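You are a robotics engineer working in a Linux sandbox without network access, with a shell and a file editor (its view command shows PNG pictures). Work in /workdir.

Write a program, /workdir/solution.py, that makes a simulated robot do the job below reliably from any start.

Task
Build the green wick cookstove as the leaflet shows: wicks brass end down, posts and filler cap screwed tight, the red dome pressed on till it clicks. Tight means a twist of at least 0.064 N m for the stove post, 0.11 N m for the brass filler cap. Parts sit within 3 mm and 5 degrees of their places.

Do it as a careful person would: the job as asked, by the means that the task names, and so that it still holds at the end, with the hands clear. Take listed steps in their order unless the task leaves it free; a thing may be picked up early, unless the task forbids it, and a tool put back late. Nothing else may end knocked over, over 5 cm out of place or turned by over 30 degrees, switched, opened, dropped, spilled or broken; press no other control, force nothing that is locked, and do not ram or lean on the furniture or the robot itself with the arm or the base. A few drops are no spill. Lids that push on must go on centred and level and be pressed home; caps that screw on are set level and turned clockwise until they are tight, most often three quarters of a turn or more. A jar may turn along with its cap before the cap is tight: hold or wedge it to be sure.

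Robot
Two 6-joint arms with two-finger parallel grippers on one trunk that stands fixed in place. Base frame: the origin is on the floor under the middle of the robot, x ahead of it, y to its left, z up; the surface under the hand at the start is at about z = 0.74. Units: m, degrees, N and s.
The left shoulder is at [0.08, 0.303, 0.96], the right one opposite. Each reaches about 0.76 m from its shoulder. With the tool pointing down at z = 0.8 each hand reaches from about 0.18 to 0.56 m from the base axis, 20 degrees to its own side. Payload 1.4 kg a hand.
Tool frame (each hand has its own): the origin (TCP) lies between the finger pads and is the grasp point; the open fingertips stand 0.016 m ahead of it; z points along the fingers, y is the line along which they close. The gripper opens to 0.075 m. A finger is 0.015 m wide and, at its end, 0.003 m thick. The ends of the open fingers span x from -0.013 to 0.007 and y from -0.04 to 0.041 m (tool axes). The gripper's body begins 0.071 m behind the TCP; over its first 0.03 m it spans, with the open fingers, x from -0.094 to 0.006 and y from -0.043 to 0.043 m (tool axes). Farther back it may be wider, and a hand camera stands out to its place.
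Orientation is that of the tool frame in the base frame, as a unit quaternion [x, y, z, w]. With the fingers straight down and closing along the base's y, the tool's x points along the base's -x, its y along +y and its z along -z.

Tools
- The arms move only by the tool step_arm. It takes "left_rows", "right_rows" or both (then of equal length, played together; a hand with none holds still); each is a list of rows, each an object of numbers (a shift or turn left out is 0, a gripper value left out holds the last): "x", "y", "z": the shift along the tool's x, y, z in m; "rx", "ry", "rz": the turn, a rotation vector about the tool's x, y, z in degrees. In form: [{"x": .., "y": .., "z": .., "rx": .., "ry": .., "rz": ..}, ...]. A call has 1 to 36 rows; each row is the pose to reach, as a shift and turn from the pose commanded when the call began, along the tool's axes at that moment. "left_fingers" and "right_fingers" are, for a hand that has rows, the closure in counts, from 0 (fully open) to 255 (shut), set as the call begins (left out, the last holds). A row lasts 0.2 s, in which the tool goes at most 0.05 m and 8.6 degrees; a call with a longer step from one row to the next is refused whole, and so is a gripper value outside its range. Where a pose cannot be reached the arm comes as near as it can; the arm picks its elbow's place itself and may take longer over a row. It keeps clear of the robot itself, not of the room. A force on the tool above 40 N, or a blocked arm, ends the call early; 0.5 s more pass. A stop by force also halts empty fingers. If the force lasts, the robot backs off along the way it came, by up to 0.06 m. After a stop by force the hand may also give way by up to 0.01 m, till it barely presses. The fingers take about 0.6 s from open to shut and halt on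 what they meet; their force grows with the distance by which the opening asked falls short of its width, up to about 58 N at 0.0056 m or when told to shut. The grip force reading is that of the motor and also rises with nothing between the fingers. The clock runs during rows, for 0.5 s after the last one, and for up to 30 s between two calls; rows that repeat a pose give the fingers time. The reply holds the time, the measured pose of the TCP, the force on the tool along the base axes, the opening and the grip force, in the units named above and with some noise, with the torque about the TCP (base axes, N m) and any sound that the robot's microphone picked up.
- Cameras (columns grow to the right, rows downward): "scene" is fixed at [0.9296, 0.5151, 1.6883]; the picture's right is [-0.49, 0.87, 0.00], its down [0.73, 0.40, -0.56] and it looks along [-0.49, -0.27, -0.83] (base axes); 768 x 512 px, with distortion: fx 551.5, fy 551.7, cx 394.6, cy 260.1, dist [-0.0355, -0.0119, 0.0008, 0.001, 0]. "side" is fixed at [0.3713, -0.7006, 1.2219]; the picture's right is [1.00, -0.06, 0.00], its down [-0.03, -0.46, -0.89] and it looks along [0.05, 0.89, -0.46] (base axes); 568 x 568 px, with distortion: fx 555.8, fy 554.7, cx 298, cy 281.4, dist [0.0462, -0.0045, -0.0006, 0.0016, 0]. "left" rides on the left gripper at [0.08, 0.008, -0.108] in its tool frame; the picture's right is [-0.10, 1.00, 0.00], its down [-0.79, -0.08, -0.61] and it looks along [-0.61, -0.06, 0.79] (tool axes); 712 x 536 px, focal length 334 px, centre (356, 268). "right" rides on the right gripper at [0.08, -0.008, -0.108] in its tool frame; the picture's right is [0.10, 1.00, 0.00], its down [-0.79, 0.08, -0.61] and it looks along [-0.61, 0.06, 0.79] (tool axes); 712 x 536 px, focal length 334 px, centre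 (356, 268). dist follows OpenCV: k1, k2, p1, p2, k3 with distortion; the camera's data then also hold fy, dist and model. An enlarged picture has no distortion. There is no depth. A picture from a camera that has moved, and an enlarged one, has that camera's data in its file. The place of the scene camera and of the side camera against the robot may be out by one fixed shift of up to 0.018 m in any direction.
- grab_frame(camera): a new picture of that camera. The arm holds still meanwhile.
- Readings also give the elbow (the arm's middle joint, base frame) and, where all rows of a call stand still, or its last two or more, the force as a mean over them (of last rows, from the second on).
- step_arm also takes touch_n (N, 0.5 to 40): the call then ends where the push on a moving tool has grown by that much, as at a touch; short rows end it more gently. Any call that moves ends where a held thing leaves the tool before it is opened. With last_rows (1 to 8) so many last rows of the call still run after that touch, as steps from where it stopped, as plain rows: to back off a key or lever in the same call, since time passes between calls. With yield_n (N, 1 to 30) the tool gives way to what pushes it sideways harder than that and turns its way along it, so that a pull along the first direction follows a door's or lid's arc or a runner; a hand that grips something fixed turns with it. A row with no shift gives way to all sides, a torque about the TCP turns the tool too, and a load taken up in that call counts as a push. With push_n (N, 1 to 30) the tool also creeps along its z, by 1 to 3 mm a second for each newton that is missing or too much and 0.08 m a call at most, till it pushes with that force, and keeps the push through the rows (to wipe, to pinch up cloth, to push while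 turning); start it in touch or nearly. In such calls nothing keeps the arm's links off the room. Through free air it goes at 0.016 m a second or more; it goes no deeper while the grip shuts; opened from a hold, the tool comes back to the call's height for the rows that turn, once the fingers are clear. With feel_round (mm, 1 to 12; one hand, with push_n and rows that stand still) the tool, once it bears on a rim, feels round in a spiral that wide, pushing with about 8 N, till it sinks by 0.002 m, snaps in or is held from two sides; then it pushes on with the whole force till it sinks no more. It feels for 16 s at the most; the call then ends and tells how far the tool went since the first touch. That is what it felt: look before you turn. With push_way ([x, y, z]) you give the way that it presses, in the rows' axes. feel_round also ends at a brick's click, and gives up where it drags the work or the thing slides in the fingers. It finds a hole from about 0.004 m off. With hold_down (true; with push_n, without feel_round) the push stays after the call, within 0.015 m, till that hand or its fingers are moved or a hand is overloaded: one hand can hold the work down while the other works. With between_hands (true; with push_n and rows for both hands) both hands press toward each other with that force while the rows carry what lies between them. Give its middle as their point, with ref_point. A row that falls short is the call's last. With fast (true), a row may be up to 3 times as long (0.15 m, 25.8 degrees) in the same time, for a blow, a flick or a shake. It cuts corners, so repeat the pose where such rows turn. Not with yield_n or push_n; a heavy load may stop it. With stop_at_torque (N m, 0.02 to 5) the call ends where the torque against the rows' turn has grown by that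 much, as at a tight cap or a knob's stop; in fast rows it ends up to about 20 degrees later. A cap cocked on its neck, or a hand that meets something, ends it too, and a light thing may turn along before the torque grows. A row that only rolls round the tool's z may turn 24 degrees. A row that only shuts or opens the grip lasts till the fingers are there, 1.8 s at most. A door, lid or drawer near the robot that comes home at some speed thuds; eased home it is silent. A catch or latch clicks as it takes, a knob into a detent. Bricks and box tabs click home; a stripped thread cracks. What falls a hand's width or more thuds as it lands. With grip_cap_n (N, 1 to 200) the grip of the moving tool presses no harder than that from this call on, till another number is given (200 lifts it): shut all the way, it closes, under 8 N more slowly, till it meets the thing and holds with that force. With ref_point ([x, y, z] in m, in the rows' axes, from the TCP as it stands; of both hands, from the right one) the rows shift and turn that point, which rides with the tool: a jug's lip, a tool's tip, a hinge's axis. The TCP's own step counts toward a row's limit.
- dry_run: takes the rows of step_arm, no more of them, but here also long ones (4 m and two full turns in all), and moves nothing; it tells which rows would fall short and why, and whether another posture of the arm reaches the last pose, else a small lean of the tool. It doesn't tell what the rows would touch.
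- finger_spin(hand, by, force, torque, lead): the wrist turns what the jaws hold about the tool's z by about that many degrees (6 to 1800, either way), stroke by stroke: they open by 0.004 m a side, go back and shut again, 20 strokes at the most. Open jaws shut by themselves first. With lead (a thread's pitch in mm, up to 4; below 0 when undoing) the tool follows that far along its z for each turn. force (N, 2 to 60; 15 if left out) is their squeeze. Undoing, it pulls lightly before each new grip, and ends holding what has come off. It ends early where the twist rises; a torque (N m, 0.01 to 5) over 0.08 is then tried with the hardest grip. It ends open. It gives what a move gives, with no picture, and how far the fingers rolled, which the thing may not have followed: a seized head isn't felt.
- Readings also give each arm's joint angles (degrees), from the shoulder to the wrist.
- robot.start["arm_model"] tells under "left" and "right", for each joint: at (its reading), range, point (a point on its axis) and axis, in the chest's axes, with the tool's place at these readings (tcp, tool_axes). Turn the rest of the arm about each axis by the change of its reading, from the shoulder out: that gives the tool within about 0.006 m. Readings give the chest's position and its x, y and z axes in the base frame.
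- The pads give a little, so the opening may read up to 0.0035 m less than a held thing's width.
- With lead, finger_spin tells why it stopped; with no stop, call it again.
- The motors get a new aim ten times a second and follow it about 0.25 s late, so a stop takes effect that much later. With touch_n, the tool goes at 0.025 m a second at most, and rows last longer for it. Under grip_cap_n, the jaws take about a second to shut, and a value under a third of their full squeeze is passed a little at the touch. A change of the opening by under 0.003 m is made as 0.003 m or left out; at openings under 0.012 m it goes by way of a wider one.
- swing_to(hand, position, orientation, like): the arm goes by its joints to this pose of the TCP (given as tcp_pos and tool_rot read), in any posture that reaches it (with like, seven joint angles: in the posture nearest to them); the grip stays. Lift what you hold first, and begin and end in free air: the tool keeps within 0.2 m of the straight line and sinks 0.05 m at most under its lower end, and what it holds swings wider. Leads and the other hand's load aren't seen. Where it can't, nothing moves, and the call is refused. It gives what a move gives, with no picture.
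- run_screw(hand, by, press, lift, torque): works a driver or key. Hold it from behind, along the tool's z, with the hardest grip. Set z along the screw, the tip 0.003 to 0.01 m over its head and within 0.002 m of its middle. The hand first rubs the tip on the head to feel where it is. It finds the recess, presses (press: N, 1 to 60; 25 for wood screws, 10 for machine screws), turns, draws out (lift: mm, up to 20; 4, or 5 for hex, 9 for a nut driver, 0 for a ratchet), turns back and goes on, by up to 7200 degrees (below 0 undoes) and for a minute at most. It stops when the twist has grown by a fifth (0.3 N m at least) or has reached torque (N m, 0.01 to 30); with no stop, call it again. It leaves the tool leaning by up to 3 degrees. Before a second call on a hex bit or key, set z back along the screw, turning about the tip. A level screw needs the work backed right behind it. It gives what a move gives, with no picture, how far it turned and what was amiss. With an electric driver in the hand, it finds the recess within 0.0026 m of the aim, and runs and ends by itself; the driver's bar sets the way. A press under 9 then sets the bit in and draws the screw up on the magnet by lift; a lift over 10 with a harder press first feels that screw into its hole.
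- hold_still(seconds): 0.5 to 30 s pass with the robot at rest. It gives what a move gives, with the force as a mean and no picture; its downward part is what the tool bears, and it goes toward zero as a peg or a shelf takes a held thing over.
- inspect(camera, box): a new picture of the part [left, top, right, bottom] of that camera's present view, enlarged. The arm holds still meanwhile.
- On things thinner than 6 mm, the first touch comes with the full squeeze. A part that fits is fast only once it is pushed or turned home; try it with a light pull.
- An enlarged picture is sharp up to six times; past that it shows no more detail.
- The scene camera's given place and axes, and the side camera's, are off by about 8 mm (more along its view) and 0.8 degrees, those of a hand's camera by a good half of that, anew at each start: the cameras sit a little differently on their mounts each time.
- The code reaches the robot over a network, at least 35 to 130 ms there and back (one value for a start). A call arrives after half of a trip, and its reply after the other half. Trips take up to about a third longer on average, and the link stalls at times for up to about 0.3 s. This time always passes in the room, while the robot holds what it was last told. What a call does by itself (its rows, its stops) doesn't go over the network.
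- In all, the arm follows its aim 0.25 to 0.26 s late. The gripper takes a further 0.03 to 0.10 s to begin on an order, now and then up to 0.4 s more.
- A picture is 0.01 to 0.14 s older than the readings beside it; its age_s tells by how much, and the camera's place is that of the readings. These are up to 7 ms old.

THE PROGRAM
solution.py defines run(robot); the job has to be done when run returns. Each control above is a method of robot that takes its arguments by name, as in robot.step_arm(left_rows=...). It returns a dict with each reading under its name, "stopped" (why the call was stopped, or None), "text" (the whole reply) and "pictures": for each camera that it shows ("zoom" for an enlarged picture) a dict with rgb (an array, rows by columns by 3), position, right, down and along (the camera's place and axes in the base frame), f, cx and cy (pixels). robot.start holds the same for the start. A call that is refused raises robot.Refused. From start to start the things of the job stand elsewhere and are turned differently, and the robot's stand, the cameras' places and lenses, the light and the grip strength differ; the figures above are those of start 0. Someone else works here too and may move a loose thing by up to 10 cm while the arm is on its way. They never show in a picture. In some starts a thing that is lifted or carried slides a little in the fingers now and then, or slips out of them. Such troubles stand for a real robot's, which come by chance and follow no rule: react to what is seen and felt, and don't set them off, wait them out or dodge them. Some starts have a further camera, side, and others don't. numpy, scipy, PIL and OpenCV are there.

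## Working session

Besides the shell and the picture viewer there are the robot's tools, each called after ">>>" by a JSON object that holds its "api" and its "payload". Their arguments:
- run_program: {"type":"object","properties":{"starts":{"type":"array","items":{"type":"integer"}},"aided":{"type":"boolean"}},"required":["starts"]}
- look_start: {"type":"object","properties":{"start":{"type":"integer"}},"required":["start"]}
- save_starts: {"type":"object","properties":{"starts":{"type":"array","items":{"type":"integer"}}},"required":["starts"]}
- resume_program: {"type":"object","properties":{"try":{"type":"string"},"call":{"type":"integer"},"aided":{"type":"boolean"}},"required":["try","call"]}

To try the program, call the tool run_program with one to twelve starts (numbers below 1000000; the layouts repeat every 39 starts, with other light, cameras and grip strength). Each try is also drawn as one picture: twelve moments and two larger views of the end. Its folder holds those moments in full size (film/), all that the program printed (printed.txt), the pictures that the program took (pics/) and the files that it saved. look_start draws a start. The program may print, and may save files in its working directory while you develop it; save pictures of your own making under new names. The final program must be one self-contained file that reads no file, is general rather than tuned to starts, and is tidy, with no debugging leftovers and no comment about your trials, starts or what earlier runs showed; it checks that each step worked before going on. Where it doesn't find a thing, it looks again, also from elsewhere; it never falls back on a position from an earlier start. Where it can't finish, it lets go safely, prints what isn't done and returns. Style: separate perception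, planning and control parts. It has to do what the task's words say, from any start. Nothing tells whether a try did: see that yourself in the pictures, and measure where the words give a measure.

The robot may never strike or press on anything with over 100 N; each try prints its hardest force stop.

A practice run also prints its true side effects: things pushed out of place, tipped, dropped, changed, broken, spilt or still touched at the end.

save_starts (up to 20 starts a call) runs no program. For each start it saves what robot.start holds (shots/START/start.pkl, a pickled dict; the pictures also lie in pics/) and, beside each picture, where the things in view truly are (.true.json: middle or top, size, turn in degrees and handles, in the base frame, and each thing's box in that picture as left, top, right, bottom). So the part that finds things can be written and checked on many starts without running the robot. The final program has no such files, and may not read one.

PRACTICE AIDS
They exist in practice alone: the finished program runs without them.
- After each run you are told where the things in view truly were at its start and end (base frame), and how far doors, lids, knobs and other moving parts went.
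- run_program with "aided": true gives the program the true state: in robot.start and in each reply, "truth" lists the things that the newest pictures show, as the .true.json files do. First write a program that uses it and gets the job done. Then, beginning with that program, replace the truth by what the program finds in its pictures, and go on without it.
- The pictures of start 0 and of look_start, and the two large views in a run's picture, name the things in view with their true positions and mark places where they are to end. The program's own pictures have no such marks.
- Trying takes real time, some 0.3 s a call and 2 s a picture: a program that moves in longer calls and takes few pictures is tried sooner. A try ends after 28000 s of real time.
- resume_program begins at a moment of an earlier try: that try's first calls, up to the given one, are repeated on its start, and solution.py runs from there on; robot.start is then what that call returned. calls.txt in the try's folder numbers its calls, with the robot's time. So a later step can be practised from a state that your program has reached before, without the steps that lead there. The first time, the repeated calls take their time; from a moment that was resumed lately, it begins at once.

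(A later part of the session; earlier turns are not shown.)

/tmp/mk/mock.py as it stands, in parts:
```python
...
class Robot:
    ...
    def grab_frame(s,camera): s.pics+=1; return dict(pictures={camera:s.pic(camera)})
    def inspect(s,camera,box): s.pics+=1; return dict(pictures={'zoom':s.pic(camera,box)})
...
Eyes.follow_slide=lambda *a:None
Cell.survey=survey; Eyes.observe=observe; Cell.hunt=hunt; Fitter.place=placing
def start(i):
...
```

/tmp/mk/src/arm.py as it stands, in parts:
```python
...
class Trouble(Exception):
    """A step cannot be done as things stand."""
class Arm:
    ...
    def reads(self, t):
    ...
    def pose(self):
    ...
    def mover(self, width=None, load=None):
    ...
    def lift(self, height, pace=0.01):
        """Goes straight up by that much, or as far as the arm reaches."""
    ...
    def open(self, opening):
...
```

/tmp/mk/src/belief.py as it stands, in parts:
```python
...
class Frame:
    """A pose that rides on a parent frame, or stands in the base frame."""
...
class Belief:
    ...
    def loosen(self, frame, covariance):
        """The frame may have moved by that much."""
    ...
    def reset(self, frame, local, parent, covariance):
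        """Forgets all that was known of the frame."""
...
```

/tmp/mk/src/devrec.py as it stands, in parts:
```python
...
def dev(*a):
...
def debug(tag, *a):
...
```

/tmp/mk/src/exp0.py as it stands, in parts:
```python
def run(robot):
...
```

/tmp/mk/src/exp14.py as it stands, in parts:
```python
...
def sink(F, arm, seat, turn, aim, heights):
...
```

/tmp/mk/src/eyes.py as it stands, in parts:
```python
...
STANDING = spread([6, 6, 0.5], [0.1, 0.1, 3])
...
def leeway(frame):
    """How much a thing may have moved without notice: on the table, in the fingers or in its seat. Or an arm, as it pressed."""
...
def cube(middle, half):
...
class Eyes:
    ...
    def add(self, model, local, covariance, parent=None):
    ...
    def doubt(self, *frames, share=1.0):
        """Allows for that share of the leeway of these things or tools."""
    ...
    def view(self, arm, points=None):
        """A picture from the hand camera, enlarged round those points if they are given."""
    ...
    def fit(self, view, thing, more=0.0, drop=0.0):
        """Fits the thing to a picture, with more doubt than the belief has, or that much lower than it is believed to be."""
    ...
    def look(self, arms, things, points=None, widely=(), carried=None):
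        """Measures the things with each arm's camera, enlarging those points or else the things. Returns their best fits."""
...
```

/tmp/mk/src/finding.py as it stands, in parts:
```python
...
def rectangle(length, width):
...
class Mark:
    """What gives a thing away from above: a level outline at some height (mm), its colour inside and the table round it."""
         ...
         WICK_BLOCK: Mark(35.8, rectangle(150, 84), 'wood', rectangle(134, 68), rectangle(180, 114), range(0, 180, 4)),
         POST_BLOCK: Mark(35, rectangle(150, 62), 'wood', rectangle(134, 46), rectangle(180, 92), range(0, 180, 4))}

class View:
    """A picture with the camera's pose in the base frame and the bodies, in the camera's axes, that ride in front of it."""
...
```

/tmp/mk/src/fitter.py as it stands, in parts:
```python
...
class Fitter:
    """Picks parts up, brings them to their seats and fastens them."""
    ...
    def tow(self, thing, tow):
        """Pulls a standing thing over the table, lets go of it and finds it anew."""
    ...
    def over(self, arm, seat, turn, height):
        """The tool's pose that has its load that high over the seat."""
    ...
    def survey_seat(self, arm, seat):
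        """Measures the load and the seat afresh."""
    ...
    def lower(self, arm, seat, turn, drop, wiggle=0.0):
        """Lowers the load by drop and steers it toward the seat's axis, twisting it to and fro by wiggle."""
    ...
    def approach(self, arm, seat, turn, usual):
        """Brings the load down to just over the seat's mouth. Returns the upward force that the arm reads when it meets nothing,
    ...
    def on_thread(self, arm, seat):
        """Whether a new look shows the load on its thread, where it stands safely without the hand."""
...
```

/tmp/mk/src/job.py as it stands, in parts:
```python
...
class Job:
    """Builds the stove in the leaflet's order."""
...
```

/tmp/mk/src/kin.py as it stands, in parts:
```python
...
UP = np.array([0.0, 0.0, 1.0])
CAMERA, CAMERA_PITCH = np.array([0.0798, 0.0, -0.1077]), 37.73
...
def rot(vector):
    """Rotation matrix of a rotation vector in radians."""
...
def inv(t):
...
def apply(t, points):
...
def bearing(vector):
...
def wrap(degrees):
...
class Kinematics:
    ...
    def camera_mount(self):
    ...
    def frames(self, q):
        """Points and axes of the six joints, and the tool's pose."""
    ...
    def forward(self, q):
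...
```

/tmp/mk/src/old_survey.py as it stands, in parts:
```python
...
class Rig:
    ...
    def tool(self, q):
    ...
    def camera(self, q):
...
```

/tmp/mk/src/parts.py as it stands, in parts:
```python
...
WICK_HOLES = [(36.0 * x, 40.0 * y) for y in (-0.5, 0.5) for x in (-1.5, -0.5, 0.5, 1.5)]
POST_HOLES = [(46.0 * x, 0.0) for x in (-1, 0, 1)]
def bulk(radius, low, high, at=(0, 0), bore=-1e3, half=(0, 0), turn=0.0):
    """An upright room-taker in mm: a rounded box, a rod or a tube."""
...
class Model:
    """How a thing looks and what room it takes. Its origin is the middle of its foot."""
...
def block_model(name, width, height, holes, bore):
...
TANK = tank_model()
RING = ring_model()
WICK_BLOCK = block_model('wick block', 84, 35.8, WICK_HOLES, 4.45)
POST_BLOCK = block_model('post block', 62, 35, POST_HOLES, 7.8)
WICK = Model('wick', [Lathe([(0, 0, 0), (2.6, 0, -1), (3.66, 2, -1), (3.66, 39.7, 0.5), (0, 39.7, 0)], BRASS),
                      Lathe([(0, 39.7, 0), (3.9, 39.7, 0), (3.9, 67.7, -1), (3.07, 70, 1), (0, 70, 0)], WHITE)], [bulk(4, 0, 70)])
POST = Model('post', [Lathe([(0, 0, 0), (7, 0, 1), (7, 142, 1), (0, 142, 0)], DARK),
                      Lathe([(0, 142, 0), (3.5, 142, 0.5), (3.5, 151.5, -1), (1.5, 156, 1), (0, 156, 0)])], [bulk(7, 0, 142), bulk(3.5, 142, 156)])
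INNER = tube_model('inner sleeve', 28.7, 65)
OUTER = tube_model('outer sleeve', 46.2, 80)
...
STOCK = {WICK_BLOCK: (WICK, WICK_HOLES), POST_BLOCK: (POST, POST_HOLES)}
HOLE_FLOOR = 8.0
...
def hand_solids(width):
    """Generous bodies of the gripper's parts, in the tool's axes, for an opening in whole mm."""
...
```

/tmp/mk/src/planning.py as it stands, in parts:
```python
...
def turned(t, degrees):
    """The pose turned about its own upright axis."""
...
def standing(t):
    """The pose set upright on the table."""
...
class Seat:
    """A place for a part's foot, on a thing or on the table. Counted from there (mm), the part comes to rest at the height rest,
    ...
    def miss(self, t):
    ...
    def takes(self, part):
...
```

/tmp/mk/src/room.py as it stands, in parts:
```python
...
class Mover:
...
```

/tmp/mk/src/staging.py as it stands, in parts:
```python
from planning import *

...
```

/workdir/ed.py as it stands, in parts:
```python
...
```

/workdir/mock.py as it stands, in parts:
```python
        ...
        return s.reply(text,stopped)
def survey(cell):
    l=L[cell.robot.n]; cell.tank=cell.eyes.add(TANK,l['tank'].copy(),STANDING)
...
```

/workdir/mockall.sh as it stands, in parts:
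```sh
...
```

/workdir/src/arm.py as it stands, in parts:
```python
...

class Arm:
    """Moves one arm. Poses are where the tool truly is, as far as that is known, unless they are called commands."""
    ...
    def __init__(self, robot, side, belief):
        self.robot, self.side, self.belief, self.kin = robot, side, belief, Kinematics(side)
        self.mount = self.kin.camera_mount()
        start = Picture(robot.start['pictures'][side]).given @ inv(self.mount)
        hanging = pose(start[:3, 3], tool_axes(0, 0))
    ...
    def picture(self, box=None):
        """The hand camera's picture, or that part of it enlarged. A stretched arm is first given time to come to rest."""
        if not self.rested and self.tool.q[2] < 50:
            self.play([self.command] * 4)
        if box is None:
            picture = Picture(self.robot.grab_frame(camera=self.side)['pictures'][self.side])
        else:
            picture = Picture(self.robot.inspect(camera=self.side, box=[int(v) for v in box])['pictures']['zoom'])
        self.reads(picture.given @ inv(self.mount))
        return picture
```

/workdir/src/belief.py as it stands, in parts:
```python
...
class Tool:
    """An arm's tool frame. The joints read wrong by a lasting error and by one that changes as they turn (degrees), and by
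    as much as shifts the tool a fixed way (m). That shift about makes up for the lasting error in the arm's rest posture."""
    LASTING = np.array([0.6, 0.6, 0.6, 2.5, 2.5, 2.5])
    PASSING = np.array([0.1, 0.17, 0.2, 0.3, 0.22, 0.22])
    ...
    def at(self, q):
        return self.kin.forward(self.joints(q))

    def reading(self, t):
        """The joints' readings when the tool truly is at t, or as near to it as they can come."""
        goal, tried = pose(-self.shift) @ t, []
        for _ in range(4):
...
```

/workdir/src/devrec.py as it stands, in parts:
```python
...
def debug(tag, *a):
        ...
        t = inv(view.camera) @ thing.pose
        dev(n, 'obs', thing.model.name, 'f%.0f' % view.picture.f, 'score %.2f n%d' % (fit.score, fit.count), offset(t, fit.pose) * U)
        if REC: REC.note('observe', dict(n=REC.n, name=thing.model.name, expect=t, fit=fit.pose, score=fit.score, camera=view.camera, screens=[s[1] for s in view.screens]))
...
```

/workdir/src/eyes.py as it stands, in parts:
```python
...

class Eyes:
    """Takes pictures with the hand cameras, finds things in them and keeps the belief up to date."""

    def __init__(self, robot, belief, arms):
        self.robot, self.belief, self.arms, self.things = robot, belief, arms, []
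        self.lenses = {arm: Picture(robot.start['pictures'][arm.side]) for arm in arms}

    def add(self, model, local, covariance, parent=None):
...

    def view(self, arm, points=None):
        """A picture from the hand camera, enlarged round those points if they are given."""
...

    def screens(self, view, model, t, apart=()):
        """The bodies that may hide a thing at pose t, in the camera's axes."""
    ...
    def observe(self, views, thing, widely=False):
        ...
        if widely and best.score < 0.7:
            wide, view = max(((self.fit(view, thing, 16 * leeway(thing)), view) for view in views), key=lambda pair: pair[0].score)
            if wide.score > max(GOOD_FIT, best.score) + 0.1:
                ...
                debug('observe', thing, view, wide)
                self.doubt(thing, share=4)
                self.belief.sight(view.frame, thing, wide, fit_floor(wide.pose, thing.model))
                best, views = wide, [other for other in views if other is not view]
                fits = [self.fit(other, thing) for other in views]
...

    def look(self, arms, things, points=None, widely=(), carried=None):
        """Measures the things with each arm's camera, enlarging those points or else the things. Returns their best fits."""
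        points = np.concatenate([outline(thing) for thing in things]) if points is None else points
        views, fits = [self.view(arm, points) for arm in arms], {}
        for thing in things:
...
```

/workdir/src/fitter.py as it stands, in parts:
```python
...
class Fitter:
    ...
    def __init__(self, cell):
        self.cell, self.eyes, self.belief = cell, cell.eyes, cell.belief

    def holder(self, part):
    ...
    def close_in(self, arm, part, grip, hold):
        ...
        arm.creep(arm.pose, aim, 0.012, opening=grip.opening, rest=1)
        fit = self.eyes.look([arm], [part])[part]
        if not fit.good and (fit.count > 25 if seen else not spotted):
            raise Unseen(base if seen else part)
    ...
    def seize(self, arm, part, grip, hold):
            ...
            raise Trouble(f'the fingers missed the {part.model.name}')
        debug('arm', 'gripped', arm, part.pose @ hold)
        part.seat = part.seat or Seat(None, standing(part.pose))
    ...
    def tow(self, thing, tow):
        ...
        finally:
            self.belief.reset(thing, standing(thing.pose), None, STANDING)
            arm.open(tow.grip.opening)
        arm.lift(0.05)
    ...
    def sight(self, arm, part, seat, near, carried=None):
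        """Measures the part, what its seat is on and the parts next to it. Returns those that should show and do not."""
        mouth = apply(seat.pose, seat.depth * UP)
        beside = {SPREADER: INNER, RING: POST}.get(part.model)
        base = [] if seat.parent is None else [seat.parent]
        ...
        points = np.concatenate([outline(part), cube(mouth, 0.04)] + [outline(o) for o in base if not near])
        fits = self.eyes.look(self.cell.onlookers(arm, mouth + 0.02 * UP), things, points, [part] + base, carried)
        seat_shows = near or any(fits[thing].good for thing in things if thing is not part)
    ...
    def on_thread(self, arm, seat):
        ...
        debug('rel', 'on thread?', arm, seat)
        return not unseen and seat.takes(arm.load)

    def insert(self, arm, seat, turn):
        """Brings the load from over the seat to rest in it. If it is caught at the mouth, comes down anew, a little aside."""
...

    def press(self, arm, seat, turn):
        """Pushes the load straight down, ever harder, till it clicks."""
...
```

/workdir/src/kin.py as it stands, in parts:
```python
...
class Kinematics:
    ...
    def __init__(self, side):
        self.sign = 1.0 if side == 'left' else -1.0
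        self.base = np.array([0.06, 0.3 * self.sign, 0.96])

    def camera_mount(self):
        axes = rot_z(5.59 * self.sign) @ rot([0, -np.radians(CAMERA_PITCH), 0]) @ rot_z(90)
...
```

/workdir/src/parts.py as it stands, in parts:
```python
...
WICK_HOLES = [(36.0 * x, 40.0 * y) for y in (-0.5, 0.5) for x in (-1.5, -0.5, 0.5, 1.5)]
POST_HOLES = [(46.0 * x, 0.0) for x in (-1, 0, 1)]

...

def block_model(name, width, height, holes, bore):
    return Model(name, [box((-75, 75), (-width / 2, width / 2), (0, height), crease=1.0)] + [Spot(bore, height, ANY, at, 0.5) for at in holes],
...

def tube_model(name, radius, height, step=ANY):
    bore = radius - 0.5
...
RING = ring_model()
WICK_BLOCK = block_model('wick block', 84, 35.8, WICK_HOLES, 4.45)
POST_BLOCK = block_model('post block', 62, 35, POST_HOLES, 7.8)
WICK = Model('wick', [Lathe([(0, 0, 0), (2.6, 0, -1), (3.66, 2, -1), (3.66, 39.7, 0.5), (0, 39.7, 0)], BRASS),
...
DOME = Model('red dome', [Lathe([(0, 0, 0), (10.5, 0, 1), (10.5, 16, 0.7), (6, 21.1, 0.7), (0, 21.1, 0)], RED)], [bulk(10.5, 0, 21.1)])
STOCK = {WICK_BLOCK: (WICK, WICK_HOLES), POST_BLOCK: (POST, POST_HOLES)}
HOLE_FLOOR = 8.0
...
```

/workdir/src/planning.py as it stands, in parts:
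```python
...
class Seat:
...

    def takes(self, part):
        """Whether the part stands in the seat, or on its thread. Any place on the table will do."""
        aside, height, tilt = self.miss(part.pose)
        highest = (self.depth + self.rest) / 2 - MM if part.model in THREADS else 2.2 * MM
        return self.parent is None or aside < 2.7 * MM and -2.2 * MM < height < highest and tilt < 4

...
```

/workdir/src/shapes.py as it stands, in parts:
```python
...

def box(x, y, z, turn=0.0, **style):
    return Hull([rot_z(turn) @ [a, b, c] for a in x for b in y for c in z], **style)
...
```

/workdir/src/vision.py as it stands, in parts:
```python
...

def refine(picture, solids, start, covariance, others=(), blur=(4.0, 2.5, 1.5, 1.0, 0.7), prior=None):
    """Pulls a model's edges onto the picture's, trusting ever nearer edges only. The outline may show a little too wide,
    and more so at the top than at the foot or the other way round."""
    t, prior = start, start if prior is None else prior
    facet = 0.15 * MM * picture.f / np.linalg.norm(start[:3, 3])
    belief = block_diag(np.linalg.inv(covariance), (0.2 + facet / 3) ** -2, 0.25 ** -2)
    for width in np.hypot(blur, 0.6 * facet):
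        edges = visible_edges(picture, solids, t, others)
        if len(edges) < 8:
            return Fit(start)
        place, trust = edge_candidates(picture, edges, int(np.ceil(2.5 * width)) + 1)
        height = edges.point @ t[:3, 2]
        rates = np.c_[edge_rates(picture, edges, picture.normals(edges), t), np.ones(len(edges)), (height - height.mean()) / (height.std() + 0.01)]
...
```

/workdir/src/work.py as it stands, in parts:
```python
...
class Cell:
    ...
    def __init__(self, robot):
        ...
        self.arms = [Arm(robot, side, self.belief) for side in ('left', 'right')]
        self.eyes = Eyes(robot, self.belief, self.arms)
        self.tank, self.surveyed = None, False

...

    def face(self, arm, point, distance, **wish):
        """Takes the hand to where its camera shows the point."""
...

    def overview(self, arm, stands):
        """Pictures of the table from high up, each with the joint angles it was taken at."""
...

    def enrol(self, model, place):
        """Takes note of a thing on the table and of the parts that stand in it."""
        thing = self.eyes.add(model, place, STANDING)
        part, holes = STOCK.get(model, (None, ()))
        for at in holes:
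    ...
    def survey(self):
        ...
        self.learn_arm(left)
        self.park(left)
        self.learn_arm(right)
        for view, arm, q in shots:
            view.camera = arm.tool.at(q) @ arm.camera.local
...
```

```bash
cd /workdir && cp -r src bak/src_1100
python - <<'E'
from ed import *
# block
sub('parts',"POST_HOLES = [(46.0 * x, 0.0)","POST_HOLES = [(44.85 * x, 0.0)")
swap('parts',"def block_model","def tube_model",'''def block_model(name, length, width, height, holes, bore):
    body = box((-length / 2, length / 2), (-width / 2, width / 2), (0, height), crease=1.0)
    return Model(name, [body] + [Spot(bore, height, ANY, at, 0.5) for at in holes], [bulk(0, 0, height, half=(length / 2, width / 2))])


''')
sub('parts',"'wick block', 84,","'wick block', 150, 84,")
sub('parts',"'post block', 62, 35, POST_HOLES, 7.8","'post block', 144.6, 60.6, 39.8, POST_HOLES, 8.0")
sub('parts',"STOCK = {WICK_BLOCK: (WICK, WICK_HOLES), POST_BLOCK: (POST, POST_HOLES)}","# What stands in the blocks, where, and with how much play (mm).\nSTOCK = {WICK_BLOCK: (WICK, WICK_HOLES, 0.4), POST_BLOCK: (POST, POST_HOLES, 0.7)}")
sub('parts',"part, holes = STOCK.get(model, (None, ()))","part, holes, _ = STOCK.get(model, (None, (), 0))")
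sub('finding',"Mark(35, rectangle(150, 62), 'wood', rectangle(134, 46), rectangle(180, 92)","Mark(39.8, rectangle(144.6, 60.6), 'wood', rectangle(129, 45), rectangle(175, 91)")
swap('work',"        part, holes = STOCK","    def survey",'''        part, holes, play = STOCK.get(model, (None, (), 0))
        for at in holes:
            seat = Seat(thing, pose(np.r_[at, HOLE_FLOOR] * MM), depth=model.height / MM - HOLE_FLOOR, rise=52, play=play)
            self.eyes.add(part, seat.local, spread([play, play, 0.2], [2 * play, 2 * play, 0.1]), thing).seat = seat

''')
# tilt
sub('kin',"        self.base = np.array([0.06, 0.3 * self.sign, 0.96])\n","        self.base = np.array([0.06, 0.3 * self.sign, 0.96])\n        self.tilt = pose(self.base, rot(np.radians([0.3 * self.sign, -0.78, 0]))) @ pose(-self.base)\n")
sub('belief',"return self.kin.forward(self.joints(q))","return self.kin.tilt @ self.kin.forward(self.joints(q))")
sub('belief',"goal, tried = pose(-self.shift) @ t, []","goal, tried = pose(-self.shift) @ inv(self.kin.tilt) @ t, []")
sub('belief',"That shift about makes up for the lasting error in the arm's rest posture.\"\"\"","That shift about makes up for the lasting error in the arm's rest posture.\n    The whole arm is also tilted a little about its shoulder.\"\"\"")
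# balls
sub('shapes',"def box(x, y, z",'''class Balls:
    """Round bodies, each given as (x, y, z, radius), that hide things and show no edges."""

    def __init__(self, balls):
        self.middles, self.radii = balls[:, :3], balls[:, 3]

    def hides(self, eye, points):
        rays, middles = points - eye, self.middles - eye
        lengths = np.linalg.norm(rays, axis=1)[:, None]
        ahead = rays @ middles.T / lengths
        nearest = np.clip(ahead, 0, lengths)
        return np.any(np.sum(middles ** 2, axis=1) - 2 * ahead * nearest + nearest ** 2 < self.radii ** 2, axis=1)


def box(x, y, z''')
# dark outlines
swap('vision',"def refine","        place, trust =",'''def refine(picture, solids, start, covariance, others=(), blur=(4.0, 2.5, 1.5, 1.0, 0.7), prior=None):
    """Pulls a model's edges onto the picture's, trusting ever nearer edges only. The outline may show a little too wide,
    and more so at the top than at the foot or the other way round. A black outline's width varies most."""
    t, prior = start, start if prior is None else prior
    facet = 0.15 * MM * picture.f / np.linalg.norm(start[:3, 3])
    for width in np.hypot(blur, 0.6 * facet):
        edges = visible_edges(picture, solids, t, others)
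        if len(edges) < 8:
            return Fit(start)
        black = np.mean(np.all(edges.step == DARK, axis=1)) ** 2
        belief = block_diag(np.linalg.inv(covariance), (0.2 + facet / 3 + 0.8 * black) ** -2, (0.25 + 0.8 * black) ** -2)
''')
# eyes
sub('eyes','''class Eyes:
    """Takes pictures with the hand cameras, finds things in them and keeps the belief up to date."""

    def __init__(self, robot, belief, arms):
        self.robot, self.belief, self.arms, self.things = robot, belief, arms, []
        self.lenses = {arm: Picture(robot.start['pictures'][arm.side]) for arm in arms}
''','''def arm_screens(arm):
    """The bodies of an arm, as they hide things from any camera but its own."""
    joints = arm.kin.frames(arm.tool.q)[0]
    links = np.concatenate([np.linspace(a, b, 7) for a, b in zip(joints[1:4], joints[2:5])])
    balls = np.r_[carry_balls(arm.pose, BODY_BALLS), np.c_[links, np.full(len(links), 0.045)]] + [0, 0, 0, 0.005]
    return [(hand_solids(round(arm.width / MM)), arm.pose), ([Balls(balls)], np.eye(4))]


class FixedCamera:
    """A camera that stands in the room. It only serves to see one thing against another."""

    def __init__(self, robot, name, belief):
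        self.robot, self.name, self.belief, self.lens = robot, name, belief, Picture(robot.start['pictures'][name])
        self.camera = belief.enrol(Frame(self.lens.given), spread(14, 0.8))

    def picture(self, box):
        self.belief.loosen(self.camera, spread(0.7, 0))
        return take_picture(self.robot, self.name, box)


class Eyes:
    """Takes pictures, finds things in them and keeps the belief up to date. A source of pictures is an arm or a fixed camera."""

    def __init__(self, belief, arms):
        self.belief, self.arms, self.things = belief, arms, []
''')
swap('eyes',"    def view(","    def screens",'''    def view(self, source, points=None):
        """A picture from that source, enlarged round those points if they are given."""
        box, lens = None, source.lens
        if points is not None:
            pixels = np.clip(lens.pixels(apply(inv(source.camera.pose), points)), 0, lens.size)
            low, high = pixels.min(axis=0) - 10, pixels.max(axis=0) + 10
            half = lens.size / 2 * max(1 / 5, *((high - low) / lens.size))
            if half[0] < 0.4 * lens.size[0]:
                middle = np.clip((low + high) / 2, half, lens.size - half)
                box = np.r_[middle - half, middle + half]
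        picture = source.picture(box)
        back = inv(source.camera.pose)
        bodies = [body for arm in self.arms for body in arm_screens(arm)[:1 if arm is source else 2]]
        return View(picture, source.camera.pose, [(solids, back @ t) for solids, t in bodies], source.camera)

    def shows(self, source, eye, points, part):
        """Whether a fair share of these points of the part would show to that source, were it at the eye."""
        bodies = [(o.model.solids, o.pose) for o in self.things if o is not part]
        bodies += [body for arm in self.arms if arm is not source for body in arm_screens(arm)]
        return np.mean(hidden_by(bodies, eye, points)) < 0.6

''')
sub('eyes',"self.fit(view, thing, 16 * leeway(thing))","self.fit(view, thing, 16 * leeway(thing) + spread(2, 0.3))")
sub('eyes',"                self.doubt(thing, share=4)\n","                self.doubt(thing, share=4)\n                self.doubt(view.frame.parent)\n")
sub('eyes','''    def look(self, arms, things, points=None, widely=(), carried=None):
        """Measures the things with each arm's camera,''','''    def look(self, sources, things, points=None, widely=(), carried=None):
        """Measures the things in a picture from each source,''')
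sub('eyes',"[self.view(arm, points) for arm in arms]","[self.view(source, points) for source in sources]")
# arm
sub('arm',"class Arm:",'''def take_picture(robot, camera, box=None):
    """The camera's picture, or that part of it enlarged."""
    if box is None:
        return Picture(robot.grab_frame(camera=camera)['pictures'][camera])
    return Picture(robot.inspect(camera=camera, box=[int(v) for v in box])['pictures']['zoom'])


class Arm:''')
swap('arm',"        if box is None:\n            picture","        self.reads(picture","        picture = take_picture(self.robot, self.side, box)\n")
sub('arm',"The hand camera's picture, or that part of it enlarged. A stretched","The hand camera's picture. A stretched")
sub('arm',"        self.mount = self.kin.camera_mount()\n        start = Picture(robot.start['pictures'][side]).given @ inv(self.mount)","        self.mount, self.lens = self.kin.camera_mount(), Picture(robot.start['pictures'][side])\n        start = self.lens.given @ inv(self.mount)")
# work
sub('work',"Eyes(robot, self.belief, self.arms)\n        self.tank, self.surveyed = None, False","Eyes(self.belief, self.arms)\n        self.tank, self.surveyed, self.fixed = None, False, []")
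swap('work',"    def face(","    def overview",'''    def face(self, arm, point, distance, suits=lambda t: True, **wish):
        """Takes the hand to where its camera shows the point."""
        vantages = itertools.islice(self.mover(arm).vantages(self.room(arm=arm), point, distance, **wish), 80)
        return self.visit(arm, itertools.islice(filter(suits, vantages), 6))

    def onlookers(self, arm, part, points, every):
        """The arm, its partner if that can be brought to watch these points of the part from the side, and else or also
        every fixed camera that shows them."""
        partner, middle = self.partner(arm), points.mean(axis=0)
        suits = lambda t: self.eyes.shows(partner, apply(t, CAMERA), points, part)
        if partner.watching is None or np.linalg.norm(partner.watching - middle) > 0.08 or not suits(partner.pose):
            partner.watching = middle if self.face(partner, middle, 0.32, suits, lean=35) else None
        sources = [arm] if partner.watching is None else [arm, partner]
        fixed = self.fixed if every or partner.watching is None else []
        return sources + [source for source in fixed if self.eyes.shows(source, source.camera.pose[:3, 3], points, part)]

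''')
sub('work',"    def enrol(self, model",'''    def learn_fixed_cameras(self):
        """Measures where the fixed cameras stand against the tank, and takes on those that show it clearly."""
        for name in ('scene', 'side'):
            if name in self.robot.start['pictures']:
                source = FixedCamera(self.robot, name, self.belief)
                points = cube(apply(self.tank.pose, TANK.middle), 0.18)
                self.fixed += [source] * int(self.eyes.look([source], [self.tank], points)[self.tank].score > GOOD_FIT)

    def enrol(self, model''')
sub('work',"        self.park(left)\n        self.learn_arm(right)","        self.park(left)\n        self.learn_fixed_cameras()\n        self.learn_arm(right)")
# fitter
sub('fitter',"self.cell.onlookers(arm, mouth + 0.02 * UP), things,","self.cell.onlookers(arm, part, foot, part.model is POST), things,")
sub('fitter',"        mouth = apply(seat.pose, seat.depth * UP)\n","        mouth, shell = apply(seat.pose, seat.depth * UP), skin(part.model)[:, :3]\n        foot = mouth + shell[shell[:, 2] == 0] + 0.01 * UP\n")
sub('fitter',"fit = self.eyes.look([arm], [part])[part]\n        if not fit.good and","fit = self.eyes.look([arm], [part], widely=[part])[part]\n        if not fit.good and")
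sub('fitter',"self.cell, self.eyes, self.belief = cell, cell.eyes, cell.belief\n","self.cell, self.eyes, self.belief, self.retaken = cell, cell.eyes, cell.belief, set()\n")
sub('fitter',"        debug('arm', 'gripped'","        if arm.width < grip.thickness - 0.0026 and part not in self.retaken:\n            self.retaken.add(part)\n            raise Trouble(f'the {part.model.name} lies at the edge of the pads')\n        debug('arm', 'gripped'")
sub('fitter',"return not unseen and seat.takes(arm.load)","return not unseen and seat.takes(arm.load, 4.5 * MM)")
sub('planning',"def takes(self, part):","def takes(self, part, within=2.7 * MM):")
sub('planning',"highest = (self.depth + self.rest) / 2 - MM if part.model in THREADS else 2.2 * MM\n        return self.parent is None or aside < 2.7 * MM and","highest = self.rest + 2.5 * MM if part.model in THREADS else 2.2 * MM\n        return self.parent is None or aside < within and")
swap('fitter',"    def insert(","    def press",'''    def hop(self, arm, seat, turn, touched):
        """Lifts the load clear of the seat's mouth. If it may have caught its thread, it is first turned back as far as reach allows."""
        part, clear = arm.load, seat.depth + 0.004
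        if touched and part.model in THREADS:
            back = next((by for by in (30, 20, 10) if arm.mover().stretch(self.over(arm, seat, turn + by, clear + 0.006)) > 0.004), 0)
            self.lower(arm, seat, turn + back, 0)
            arm.lift(max(0.004, clear - seat.miss(part.pose)[1]), 0.005)
            self.lower(arm, seat, turn, 0)
        arm.lift(max(0.01, seat.depth + 0.032 - seat.miss(part.pose)[1]), 0.005)
        if seat.miss(part.pose)[1] < clear:
            raise Trouble(f'the {part.model.name} cannot be lifted off its place')

    def insert(self, arm, seat, turn):
        """Brings the load from over the seat to rest in it. If it is caught at the mouth, comes down anew, a little aside."""
        part = arm.load
        for tries, aim in enumerate(map(seat.shifted, self.AIMS)):
            free = self.approach(arm, aim, turn, 1.5 + tries)
            if free is not None and self.sink(arm, aim, turn, free) and (part.model not in THREADS or self.on_thread(arm, seat)):
                return
            debug('HOP', part.model.name, free)
            self.hop(arm, seat, turn, free is not None)
            self.survey_seat(arm, seat)
        raise Trouble(f'the {part.model.name} does not go into its place')

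''')
E
grep -n 'swing_in' -A8 src/staging.py | head -50; grep -n 'class View' -A10 src/finding.py
```

```text
33:def swing_in(grip):
34-    """How the ring moves, in its own axes, when the fingers shut askew on a fin and turn it their way."""
35-    x, y, _, heading = grip.spots[0]
36-    about = pose([x * MM, y * MM, 0])
37-    return turned(about, wrap(2 * (heading - bearing((x, y)))) / 2) @ inv(about)
38-
39-
40-class Tow:
41-    """A pull on a standing thing: the grip, the poses of the thing as first held and the small parts that it would run over."""
--
103:        swing = swing_in(grip) if thing.model is RING else np.eye(4)
104-        middles, turns, steady = self.trails(thing.pose @ swing, grip.spots[0][:2])
105-        now = thing.pose[None, :2, 3], np.array([bearing(thing.pose[:3, 0])])
106-        shape = len(self.WAYS), len(self.LENGTHS)
107-        ever = lambda flags: np.logical_or.accumulate(flags.reshape(shape), axis=1).ravel()
108-        small = [o for o in self.things if o.model in self.SMALL and o.parent is None]
109-        bulks, radius = self.bulks([thing] + small), thing.model.bulks[0, 5] + 0.015 * (thing.model is RING)
110-
111-        def gap(middles, turns):
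52:class View:
53-    """A picture with the camera's pose in the base frame and the bodies, in the camera's axes, that ride in front of it."""
54-
55-    def __init__(self, picture, camera, screens=(), frame=None):
56-        self.picture, self.camera, self.screens, self.frame = picture, camera, list(screens), frame
57-        self.mask = np.ones(picture.rgb.shape[:2], np.float32)
58-        for solids, t in self.screens:
59-            for corners in (apply(t, s.corners) for s in solids):
60-                cv2.fillConvexPoly(self.mask, cv2.convexHull(np.clip(picture.pixels(corners), -3e4, 3e4).astype(np.int32)), 0.0)
61-
62-    def look_down(self, xs, ys, height):
```

```bash
cd /workdir && sed -n 40,50p src/staging.py && sed -n 96,152p src/staging.py
```

```text
class Tow:
    """A pull on a standing thing: the grip, the poses of the thing as first held and the small parts that it would run over."""

    def __init__(self, grip, poses, swept):
        self.grip, self.poses, self.swept = grip, poses, swept
        self.side = self.hold = None


class Layout:
    """Plans how to bring things to where the arms reach them well, on the stretch of table on which they were found."""
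    SMALL = (DOME, CAP, SPREADER)
        fading = np.exp(-self.LENGTHS * radius / (radius ** 2 + self.DRAG_RADIUS ** 2))
        turns = (turn - skew + 2 * np.degrees(np.arctan(np.tan(np.radians(skew) / 2) * fading))).ravel()
        pulled = (polar(1, self.WAYS).T[:, None] * self.LENGTHS[:, None]).reshape(-1, 2)
        return start[:2, 3] + spoke(at, turn) + pulled - spoke(at, turns), turns, np.repeat(np.abs(skew) < 125, len(self.LENGTHS))

    def offers(self, thing, grip, effort):
        """The tows by one grip that leave the thing better placed, each with its cost."""
        swing = swing_in(grip) if thing.model is RING else np.eye(4)
        middles, turns, steady = self.trails(thing.pose @ swing, grip.spots[0][:2])
        now = thing.pose[None, :2, 3], np.array([bearing(thing.pose[:3, 0])])
        shape = len(self.WAYS), len(self.LENGTHS)
        ever = lambda flags: np.logical_or.accumulate(flags.reshape(shape), axis=1).ravel()
        small = [o for o in self.things if o.model in self.SMALL and o.parent is None]
        bulks, radius = self.bulks([thing] + small), thing.model.bulks[0, 5] + 0.015 * (thing.model is RING)

        def gap(middles, turns):
            knob = gaps(bulks, floor_balls(middles + spoke(KNOB, turns), 0.014) + [0, 0, 0.07, 0]) if thing.model is TANK else 1.0
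            return np.minimum(gaps(bulks, floor_balls(middles, radius)), knob)

        least = np.minimum(0.012, gap(*now) - 0.002 + 0.15 * np.tile(self.LENGTHS, shape[0]))
        allowed = steady & ~ever(gap(middles, turns) < least) & (self.inset(middles) > 0.06)
        swept = {o: ever(gaps(bulks_at(o.model, o.pose), floor_balls(middles, radius)) < 0.02) for o in small}
        cost = effort(middles, turns) - effort(*now) + 0.3 * sum(swept.values()) + 0.002 * np.abs(wrap(turns - now[1]))
        poses = lambda k: [pose([*middles[i], TABLE], rot_z(turns[i])) @ inv(swing) for i in range(k - k % shape[1], k + 1)]
        for k in np.flatnonzero(allowed & (cost < -0.6)):
            yield cost[k], lambda k=k: Tow(grip, poses(k), [o for o in small if swept[o][k]])

    def tow(self, thing, reaches):
        """The tow that helps most, with the arm's side and its hold, or None. Reaches tells each side's reach without some things."""
        effort = self.tank_effort if thing.model is TANK else self.ring_effort
        small = [o for o in self.things if o.model in self.SMALL]
        options = []
        for grip in HITCHES[thing.model]:
            holds = sorted(((cost, side, hold) for side, reach in reaches(small).items() for cost, hold in reach.grasps(thing.pose, grip)), key=lambda option: option[0])
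            options += [(cost + 0.2 * holds[0][0], make, holds) for cost, make in self.offers(thing, grip, effort) if holds]
        for _, make, holds in sorted(options, key=lambda option: option[0])[:400]:
            tow = make()
            around = reaches([thing] + tow.swept)
            rated = ((cost + around[side].strain(tow.poses[-1] @ hold, 0.03), side, hold) for cost, side, hold in holds)
            for cost, side, hold in sorted(rated, key=lambda option: option[0])[:6]:
                costs = (around[side].strain(t @ hold, 0) + around[side].crowding(t @ hold, 0.03, tow.grip.opening) for t in tow.poses[::-4] + tow.poses)
                if cost < holds[0][0] + 3 and np.inf not in costs:
                    tow.side, tow.hold = side, hold
                    return tow
        return None

    def spots(self, part, goal, rise, trail=()):
        """Free places on the table for a part, off the tank's trail, best first for bringing it there and later on to the goal."""
        model, grid = part.model, self.grid
        level = grip_height(model)
        gap = gaps(np.concatenate([self.bulks([part])] + [bulks_at(TANK, t) for t in trail]), floor_balls(grid, model.radius))
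        here, there = (awkwardness(lean_for(points, level + 0.04)) for points in (part.pose[:2, 3], grid))
        last = awkwardness(lean_for(goal[:2, 3], goal[2, 3] - TABLE + level + rise))
        cost = np.maximum(here, there).min(axis=0) + np.maximum(there, last).min(axis=0) + (0.025 / np.maximum(gap, MM)) ** 2
        cost += np.linalg.norm(grid - part.pose[:2, 3], axis=1) + 30 * np.maximum(0.36 - grid[:, 0], 0)
        free = np.flatnonzero((gap > 0.02) & (self.inset(grid) > model.radius + 0.005))
        return [Seat(None, pose([*grid[k], TABLE])) for k in free[np.argsort(cost[free])][:24:3]]
```

```bash
cd /workdir && python - <<'E'
from ed import *
sub('finding',"for corners in (apply(t, s.corners) for s in solids):","for corners in (apply(t, s.corners) for s in solids if isinstance(s, Hull)):")
sub('eyes','''        bodies = [body for arm in self.arms for body in arm_screens(arm)[:1 if arm is source else 2]]
        return View(picture, source.camera.pose, [(solids, back @ t) for solids, t in bodies], source.camera)
''','''        bodies = [hand_screen(arm) for arm in self.arms if arm is source or apply(back @ arm.pose, (0, 0, -0.05))[2] > 0.12]
        bodies += [arm_screen(arm) for arm in self.arms if arm is not source]
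        return View(picture, source.camera.pose, [(solids, back @ t) for solids, t in bodies], source.camera)
''')
sub('eyes',"[body for arm in self.arms if arm is not source for body in arm_screens(arm)]","[screen(arm) for arm in self.arms if arm is not source for screen in (hand_screen, arm_screen)]")
swap('eyes',"def arm_screens","class FixedCamera",'''def hand_screen(arm):
    return hand_solids(round(arm.width / MM)), arm.pose


def arm_screen(arm):
    """An arm up to its fingers, as it hides things from any camera but its own."""
    joints = arm.kin.frames(arm.tool.q)[0]
    links = np.concatenate([np.linspace(a, b, 7) for a, b in zip(joints[1:4], joints[2:5])])
    return [Balls(np.r_[carry_balls(arm.pose, BODY_BALLS), np.c_[links, np.full(len(links), 0.045)]] + [0, 0, 0, 0.005])], np.eye(4)


''')
sub('fitter',"self.belief.reset(thing, standing(thing.pose), None, STANDING)\n            arm.open(tow.grip.opening)","self.belief.reset(thing, standing(thing.pose @ swing_in(thing.model, tow.grip)), None, STANDING)\n            arm.open(tow.grip.opening)")
swap('staging',"def swing_in","class Tow",'''def swing_in(model, grip):
    """How a thing moves, in its own axes, when the fingers shut on it. Askew on a fin of the ring, they turn it their way."""
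    x, y, _, heading = grip.spots[0]
    about = pose([x * MM, y * MM, 0])
    return turned(about, wrap(2 * (heading - bearing((x, y)))) / 2 * (model is RING)) @ inv(about)


''')
sub('staging',"swing_in(grip) if thing.model is RING else np.eye(4)","swing_in(thing.model, grip)")
sub('devrec',"dev(n, 'obs', thing.model.name, 'f%.0f' % view.picture.f,","dev(n, 'obs', thing.model.name, 'fix' if view.frame.parent is None else 'own' if thing.parent is view.frame.parent else 'L' if view.frame.parent.kin.sign > 0 else 'R', 'f%.0f' % view.picture.f,")
sub('devrec',"'score %.2f n%d' % (fit.score, fit.count), offset","'%.2f/%.2f n%d' % (fit.score, fit.ends, fit.count), offset")
E
cat > src/exp25.py <<'E'
def test(robot):
    job = Job(robot)
    Job.to_do = lambda self: [INNER, OUTER, POST, POST, POST][len(self.done):]
    Fitter.tighten = lambda *a: None
    Job.tow_ring = lambda *a: None
    job.run()
E
sed -i 's/^Cell.survey=survey/Cell.survey=survey/' mock.py; python build.py devrec exp0 exp25 && (sh mockall.sh 65 109 61 60 2>&1 | cut -c1-220)
```

```text
2614 solution.py
65 (26) done 18 tank 431 124 -114 in 110 tow t19p27  stage sdc lean spL16/L16 doR16/R24 caL20/L20 wi20 iL16 oL36 poL28/L24/R20 shL32 riL32 twist 34/90 14/120 14/120 14/120 calls 728 pics 261 1043s cpu 51
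Stopped because the pot ring cannot be passed to the other hand. 
109 (31) done 17 tank 524 159 -1 in 87 tow t31t31p43p27  stage sdspp lean spL16/L20 doR36/L28 caR32 wi24 iL36 oL72/L28 poR32/L20/R32/L36/R32 shL40 riR24 twist 44/90 14/120 34/60 14/120 calls 885 pics 288 1244s cpu 126
      6 x TROUBLE the pot ring cannot be passed to the other hand
61 (22) done 18 tank 475 108 -145 in 95 tow t35p31  stage ssp lean spL16/L16 doR20 caL20 wi20 iL20 oL72/L20 poR24/L20/R36/R24 shL28 riR32 twist 39/115 14/120 29/100 14/120 calls 733 pics 261 1060s cpu 59
60 (21) done 18 tank 518 138 -107 in 91 tow t23p51p31p51  stage sspsr lean spL24/L24 doR32 caL24 wi24 iL20 oL48/L24 poR28/L16/L40/R28 shL48/L32 riR44/L40 twist 39/120 14/120 34/50 14/120 calls 842 pics 293 1157s cpu 63
```

```bash
cd /workdir && cat mockall.sh; rm -rf /tmp/mk && mkdir /tmp/mk && cp -r src build.py mock.py /tmp/mk/ && cd /tmp/mk && (OMP_NUM_THREADS=1 OPENBLAS_NUM_THREADS=1 nohup nice python mock.py 70 100 74 47 55 53 73 76 46 104 139 148 > out.txt 2>&1 &)
```

```text
export OMP_NUM_THREADS=1 OPENBLAS_NUM_THREADS=1
echo "$@" | tr ' ' '\n' | xargs -P2 -I{} sh -c 'python mock.py {} > /tmp/mk_{}.txt 2>&1'
for i in "$@"; do sed 's/Not done.*//' /tmp/mk_$i.txt | tail -8; done
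```

>>> {"api": "run_program", "payload": {"starts": [65,109], "aided": true}}

```text
start 65: the program ran to its end; ended at 428 s after 337 calls; force stops 0; side effects: none; picture: runs/036_start65/film.png
truly, at the start (base frame, m): green stove tank middle [0.542, 0.201, 0.792], turned -88.0 degrees; stove wick middle [0.475, 0.478, 0.783], turned -114.0 degrees; stove wick middle [0.46, 0.445, 0.783], turned -114.0 degrees; stove wick middle [0.446, 0.412, 0.783], turned -114.0 degrees; stove wick middle [0.431, 0.379, 0.783], turned -114.0 degrees; stove wick middle [0.512, 0.461, 0.783], turned -114.0 degrees; stove wick middle [0.497, 0.428, 0.783], turned -114.0 degrees; stove wick middle [0.482, 0.396, 0.783], turned -114.0 degrees; stove wick middle [0.467, 0.363, 0.783], turned -114.0 degrees; inner burner sleeve middle [0.388, 0.584, 0.772], turned 174.0 degrees; outer burner sleeve middle [0.592, 0.628, 0.78], turned 71.0 degrees; green heat shield middle [0.654, 0.424, 0.787], turned -16.0 degrees; flame spreader middle [0.352, 0.213, 0.754], turned -100.0 degrees; black pot ring middle [0.648, -0.096, 0.752], turned 6.0 degrees; stove post middle [0.412, -0.071, 0.826], turned -109.0 degrees; stove post middle [0.397, -0.114, 0.826], turned -109.0 degrees
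truly, at the end (base frame, m): green stove tank middle [0.458, 0.081, 0.792], turned -96.0 degrees; stove wick middle [0.475, 0.478, 0.783], turned -114.0 degrees; stove wick middle [0.46, 0.445, 0.783], turned -114.0 degrees; stove wick middle [0.446, 0.412, 0.783], turned -114.0 degrees; stove wick middle [0.431, 0.379, 0.783], turned -114.0 degrees; stove wick middle [0.512, 0.461, 0.783], turned -114.0 degrees; stove wick middle [0.497, 0.428, 0.783], turned -114.0 degrees; stove wick middle [0.482, 0.396, 0.783], turned -114.0 degrees; stove wick middle [0.467, 0.363, 0.783], turned -114.0 degrees; inner burner sleeve middle [0.458, 0.081, 0.867], turned 109.0 degrees; outer burner sleeve middle [0.459, 0.082, 0.875], turned 11.0 degrees; green heat shield middle [0.654, 0.424, 0.787], turned -16.0 degrees; flame spreader middle [0.352, 0.213, 0.754], turned -100.0 degrees; black pot ring middle [0.648, -0.096, 0.752], turned 6.0 degrees; stove post middle [0.406, 0.01, 0.876], turned -96.0 degrees; stove post middle [0.422, 0.161, 0.876], turned -96.0 degrees

start 109: the program ran to its end; ended at 520 s after 397 calls; force stops 0; side effects: none; picture: runs/036_start109/film.png
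truly, at the start (base frame, m): green stove tank middle [0.679, 0.152, 0.792], turned -11.0 degrees; stove wick middle [0.512, 0.444, 0.783], turned -101.0 degrees; stove wick middle [0.505, 0.408, 0.783], turned -101.0 degrees; stove wick middle [0.498, 0.373, 0.783], turned -101.0 degrees; stove wick middle [0.491, 0.338, 0.783], turned -101.0 degrees; stove wick middle [0.551, 0.436, 0.783], turned -101.0 degrees; stove wick middle [0.544, 0.401, 0.783], turned -101.0 degrees; stove wick middle [0.537, 0.365, 0.783], turned -101.0 degrees; stove wick middle [0.53, 0.33, 0.783], turned -101.0 degrees; inner burner sleeve middle [0.635, 0.523, 0.772], turned -4.0 degrees; outer burner sleeve middle [0.742, 0.589, 0.78], turned 82.0 degrees; green heat shield middle [0.681, 0.386, 0.787], turned 147.0 degrees; flame spreader middle [0.467, 0.191, 0.754], turned -14.0 degrees; black pot ring middle [0.745, -0.197, 0.752], turned 108.0 degrees; stove post middle [0.51, -0.141, 0.826], turned -95.0 degrees; stove post middle [0.506, -0.185, 0.826], turned -95.0 degrees
truly, at the end (base frame, m): green stove tank middle [0.511, 0.138, 0.792], turned -24.0 degrees; stove wick middle [0.512, 0.444, 0.783], turned -101.0 degrees; stove wick middle [0.505, 0.408, 0.783], turned -101.0 degrees; stove wick middle [0.498, 0.373, 0.783], turned -101.0 degrees; stove wick middle [0.491, 0.338, 0.783], turned -101.0 degrees; stove wick middle [0.551, 0.436, 0.783], turned -101.0 degrees; stove wick middle [0.544, 0.401, 0.783], turned -101.0 degrees; stove wick middle [0.537, 0.365, 0.783], turned -101.0 degrees; stove wick middle [0.53, 0.33, 0.783], turned -101.0 degrees; inner burner sleeve middle [0.511, 0.138, 0.867], turned -48.0 degrees; outer burner sleeve middle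 [0.513, 0.138, 0.875], turned 60.0 degrees; green heat shield middle [0.681, 0.386, 0.787], turned 147.0 degrees; flame spreader middle [0.469, 0.599, 0.754], turned 46.0 degrees; black pot ring middle [0.745, -0.197, 0.752], turned 108.0 degrees; stove post middle [0.423, 0.129, 0.876], turned -65.0 degrees; stove post middle [0.562, 0.067, 0.876], turned -68.0 degrees
```

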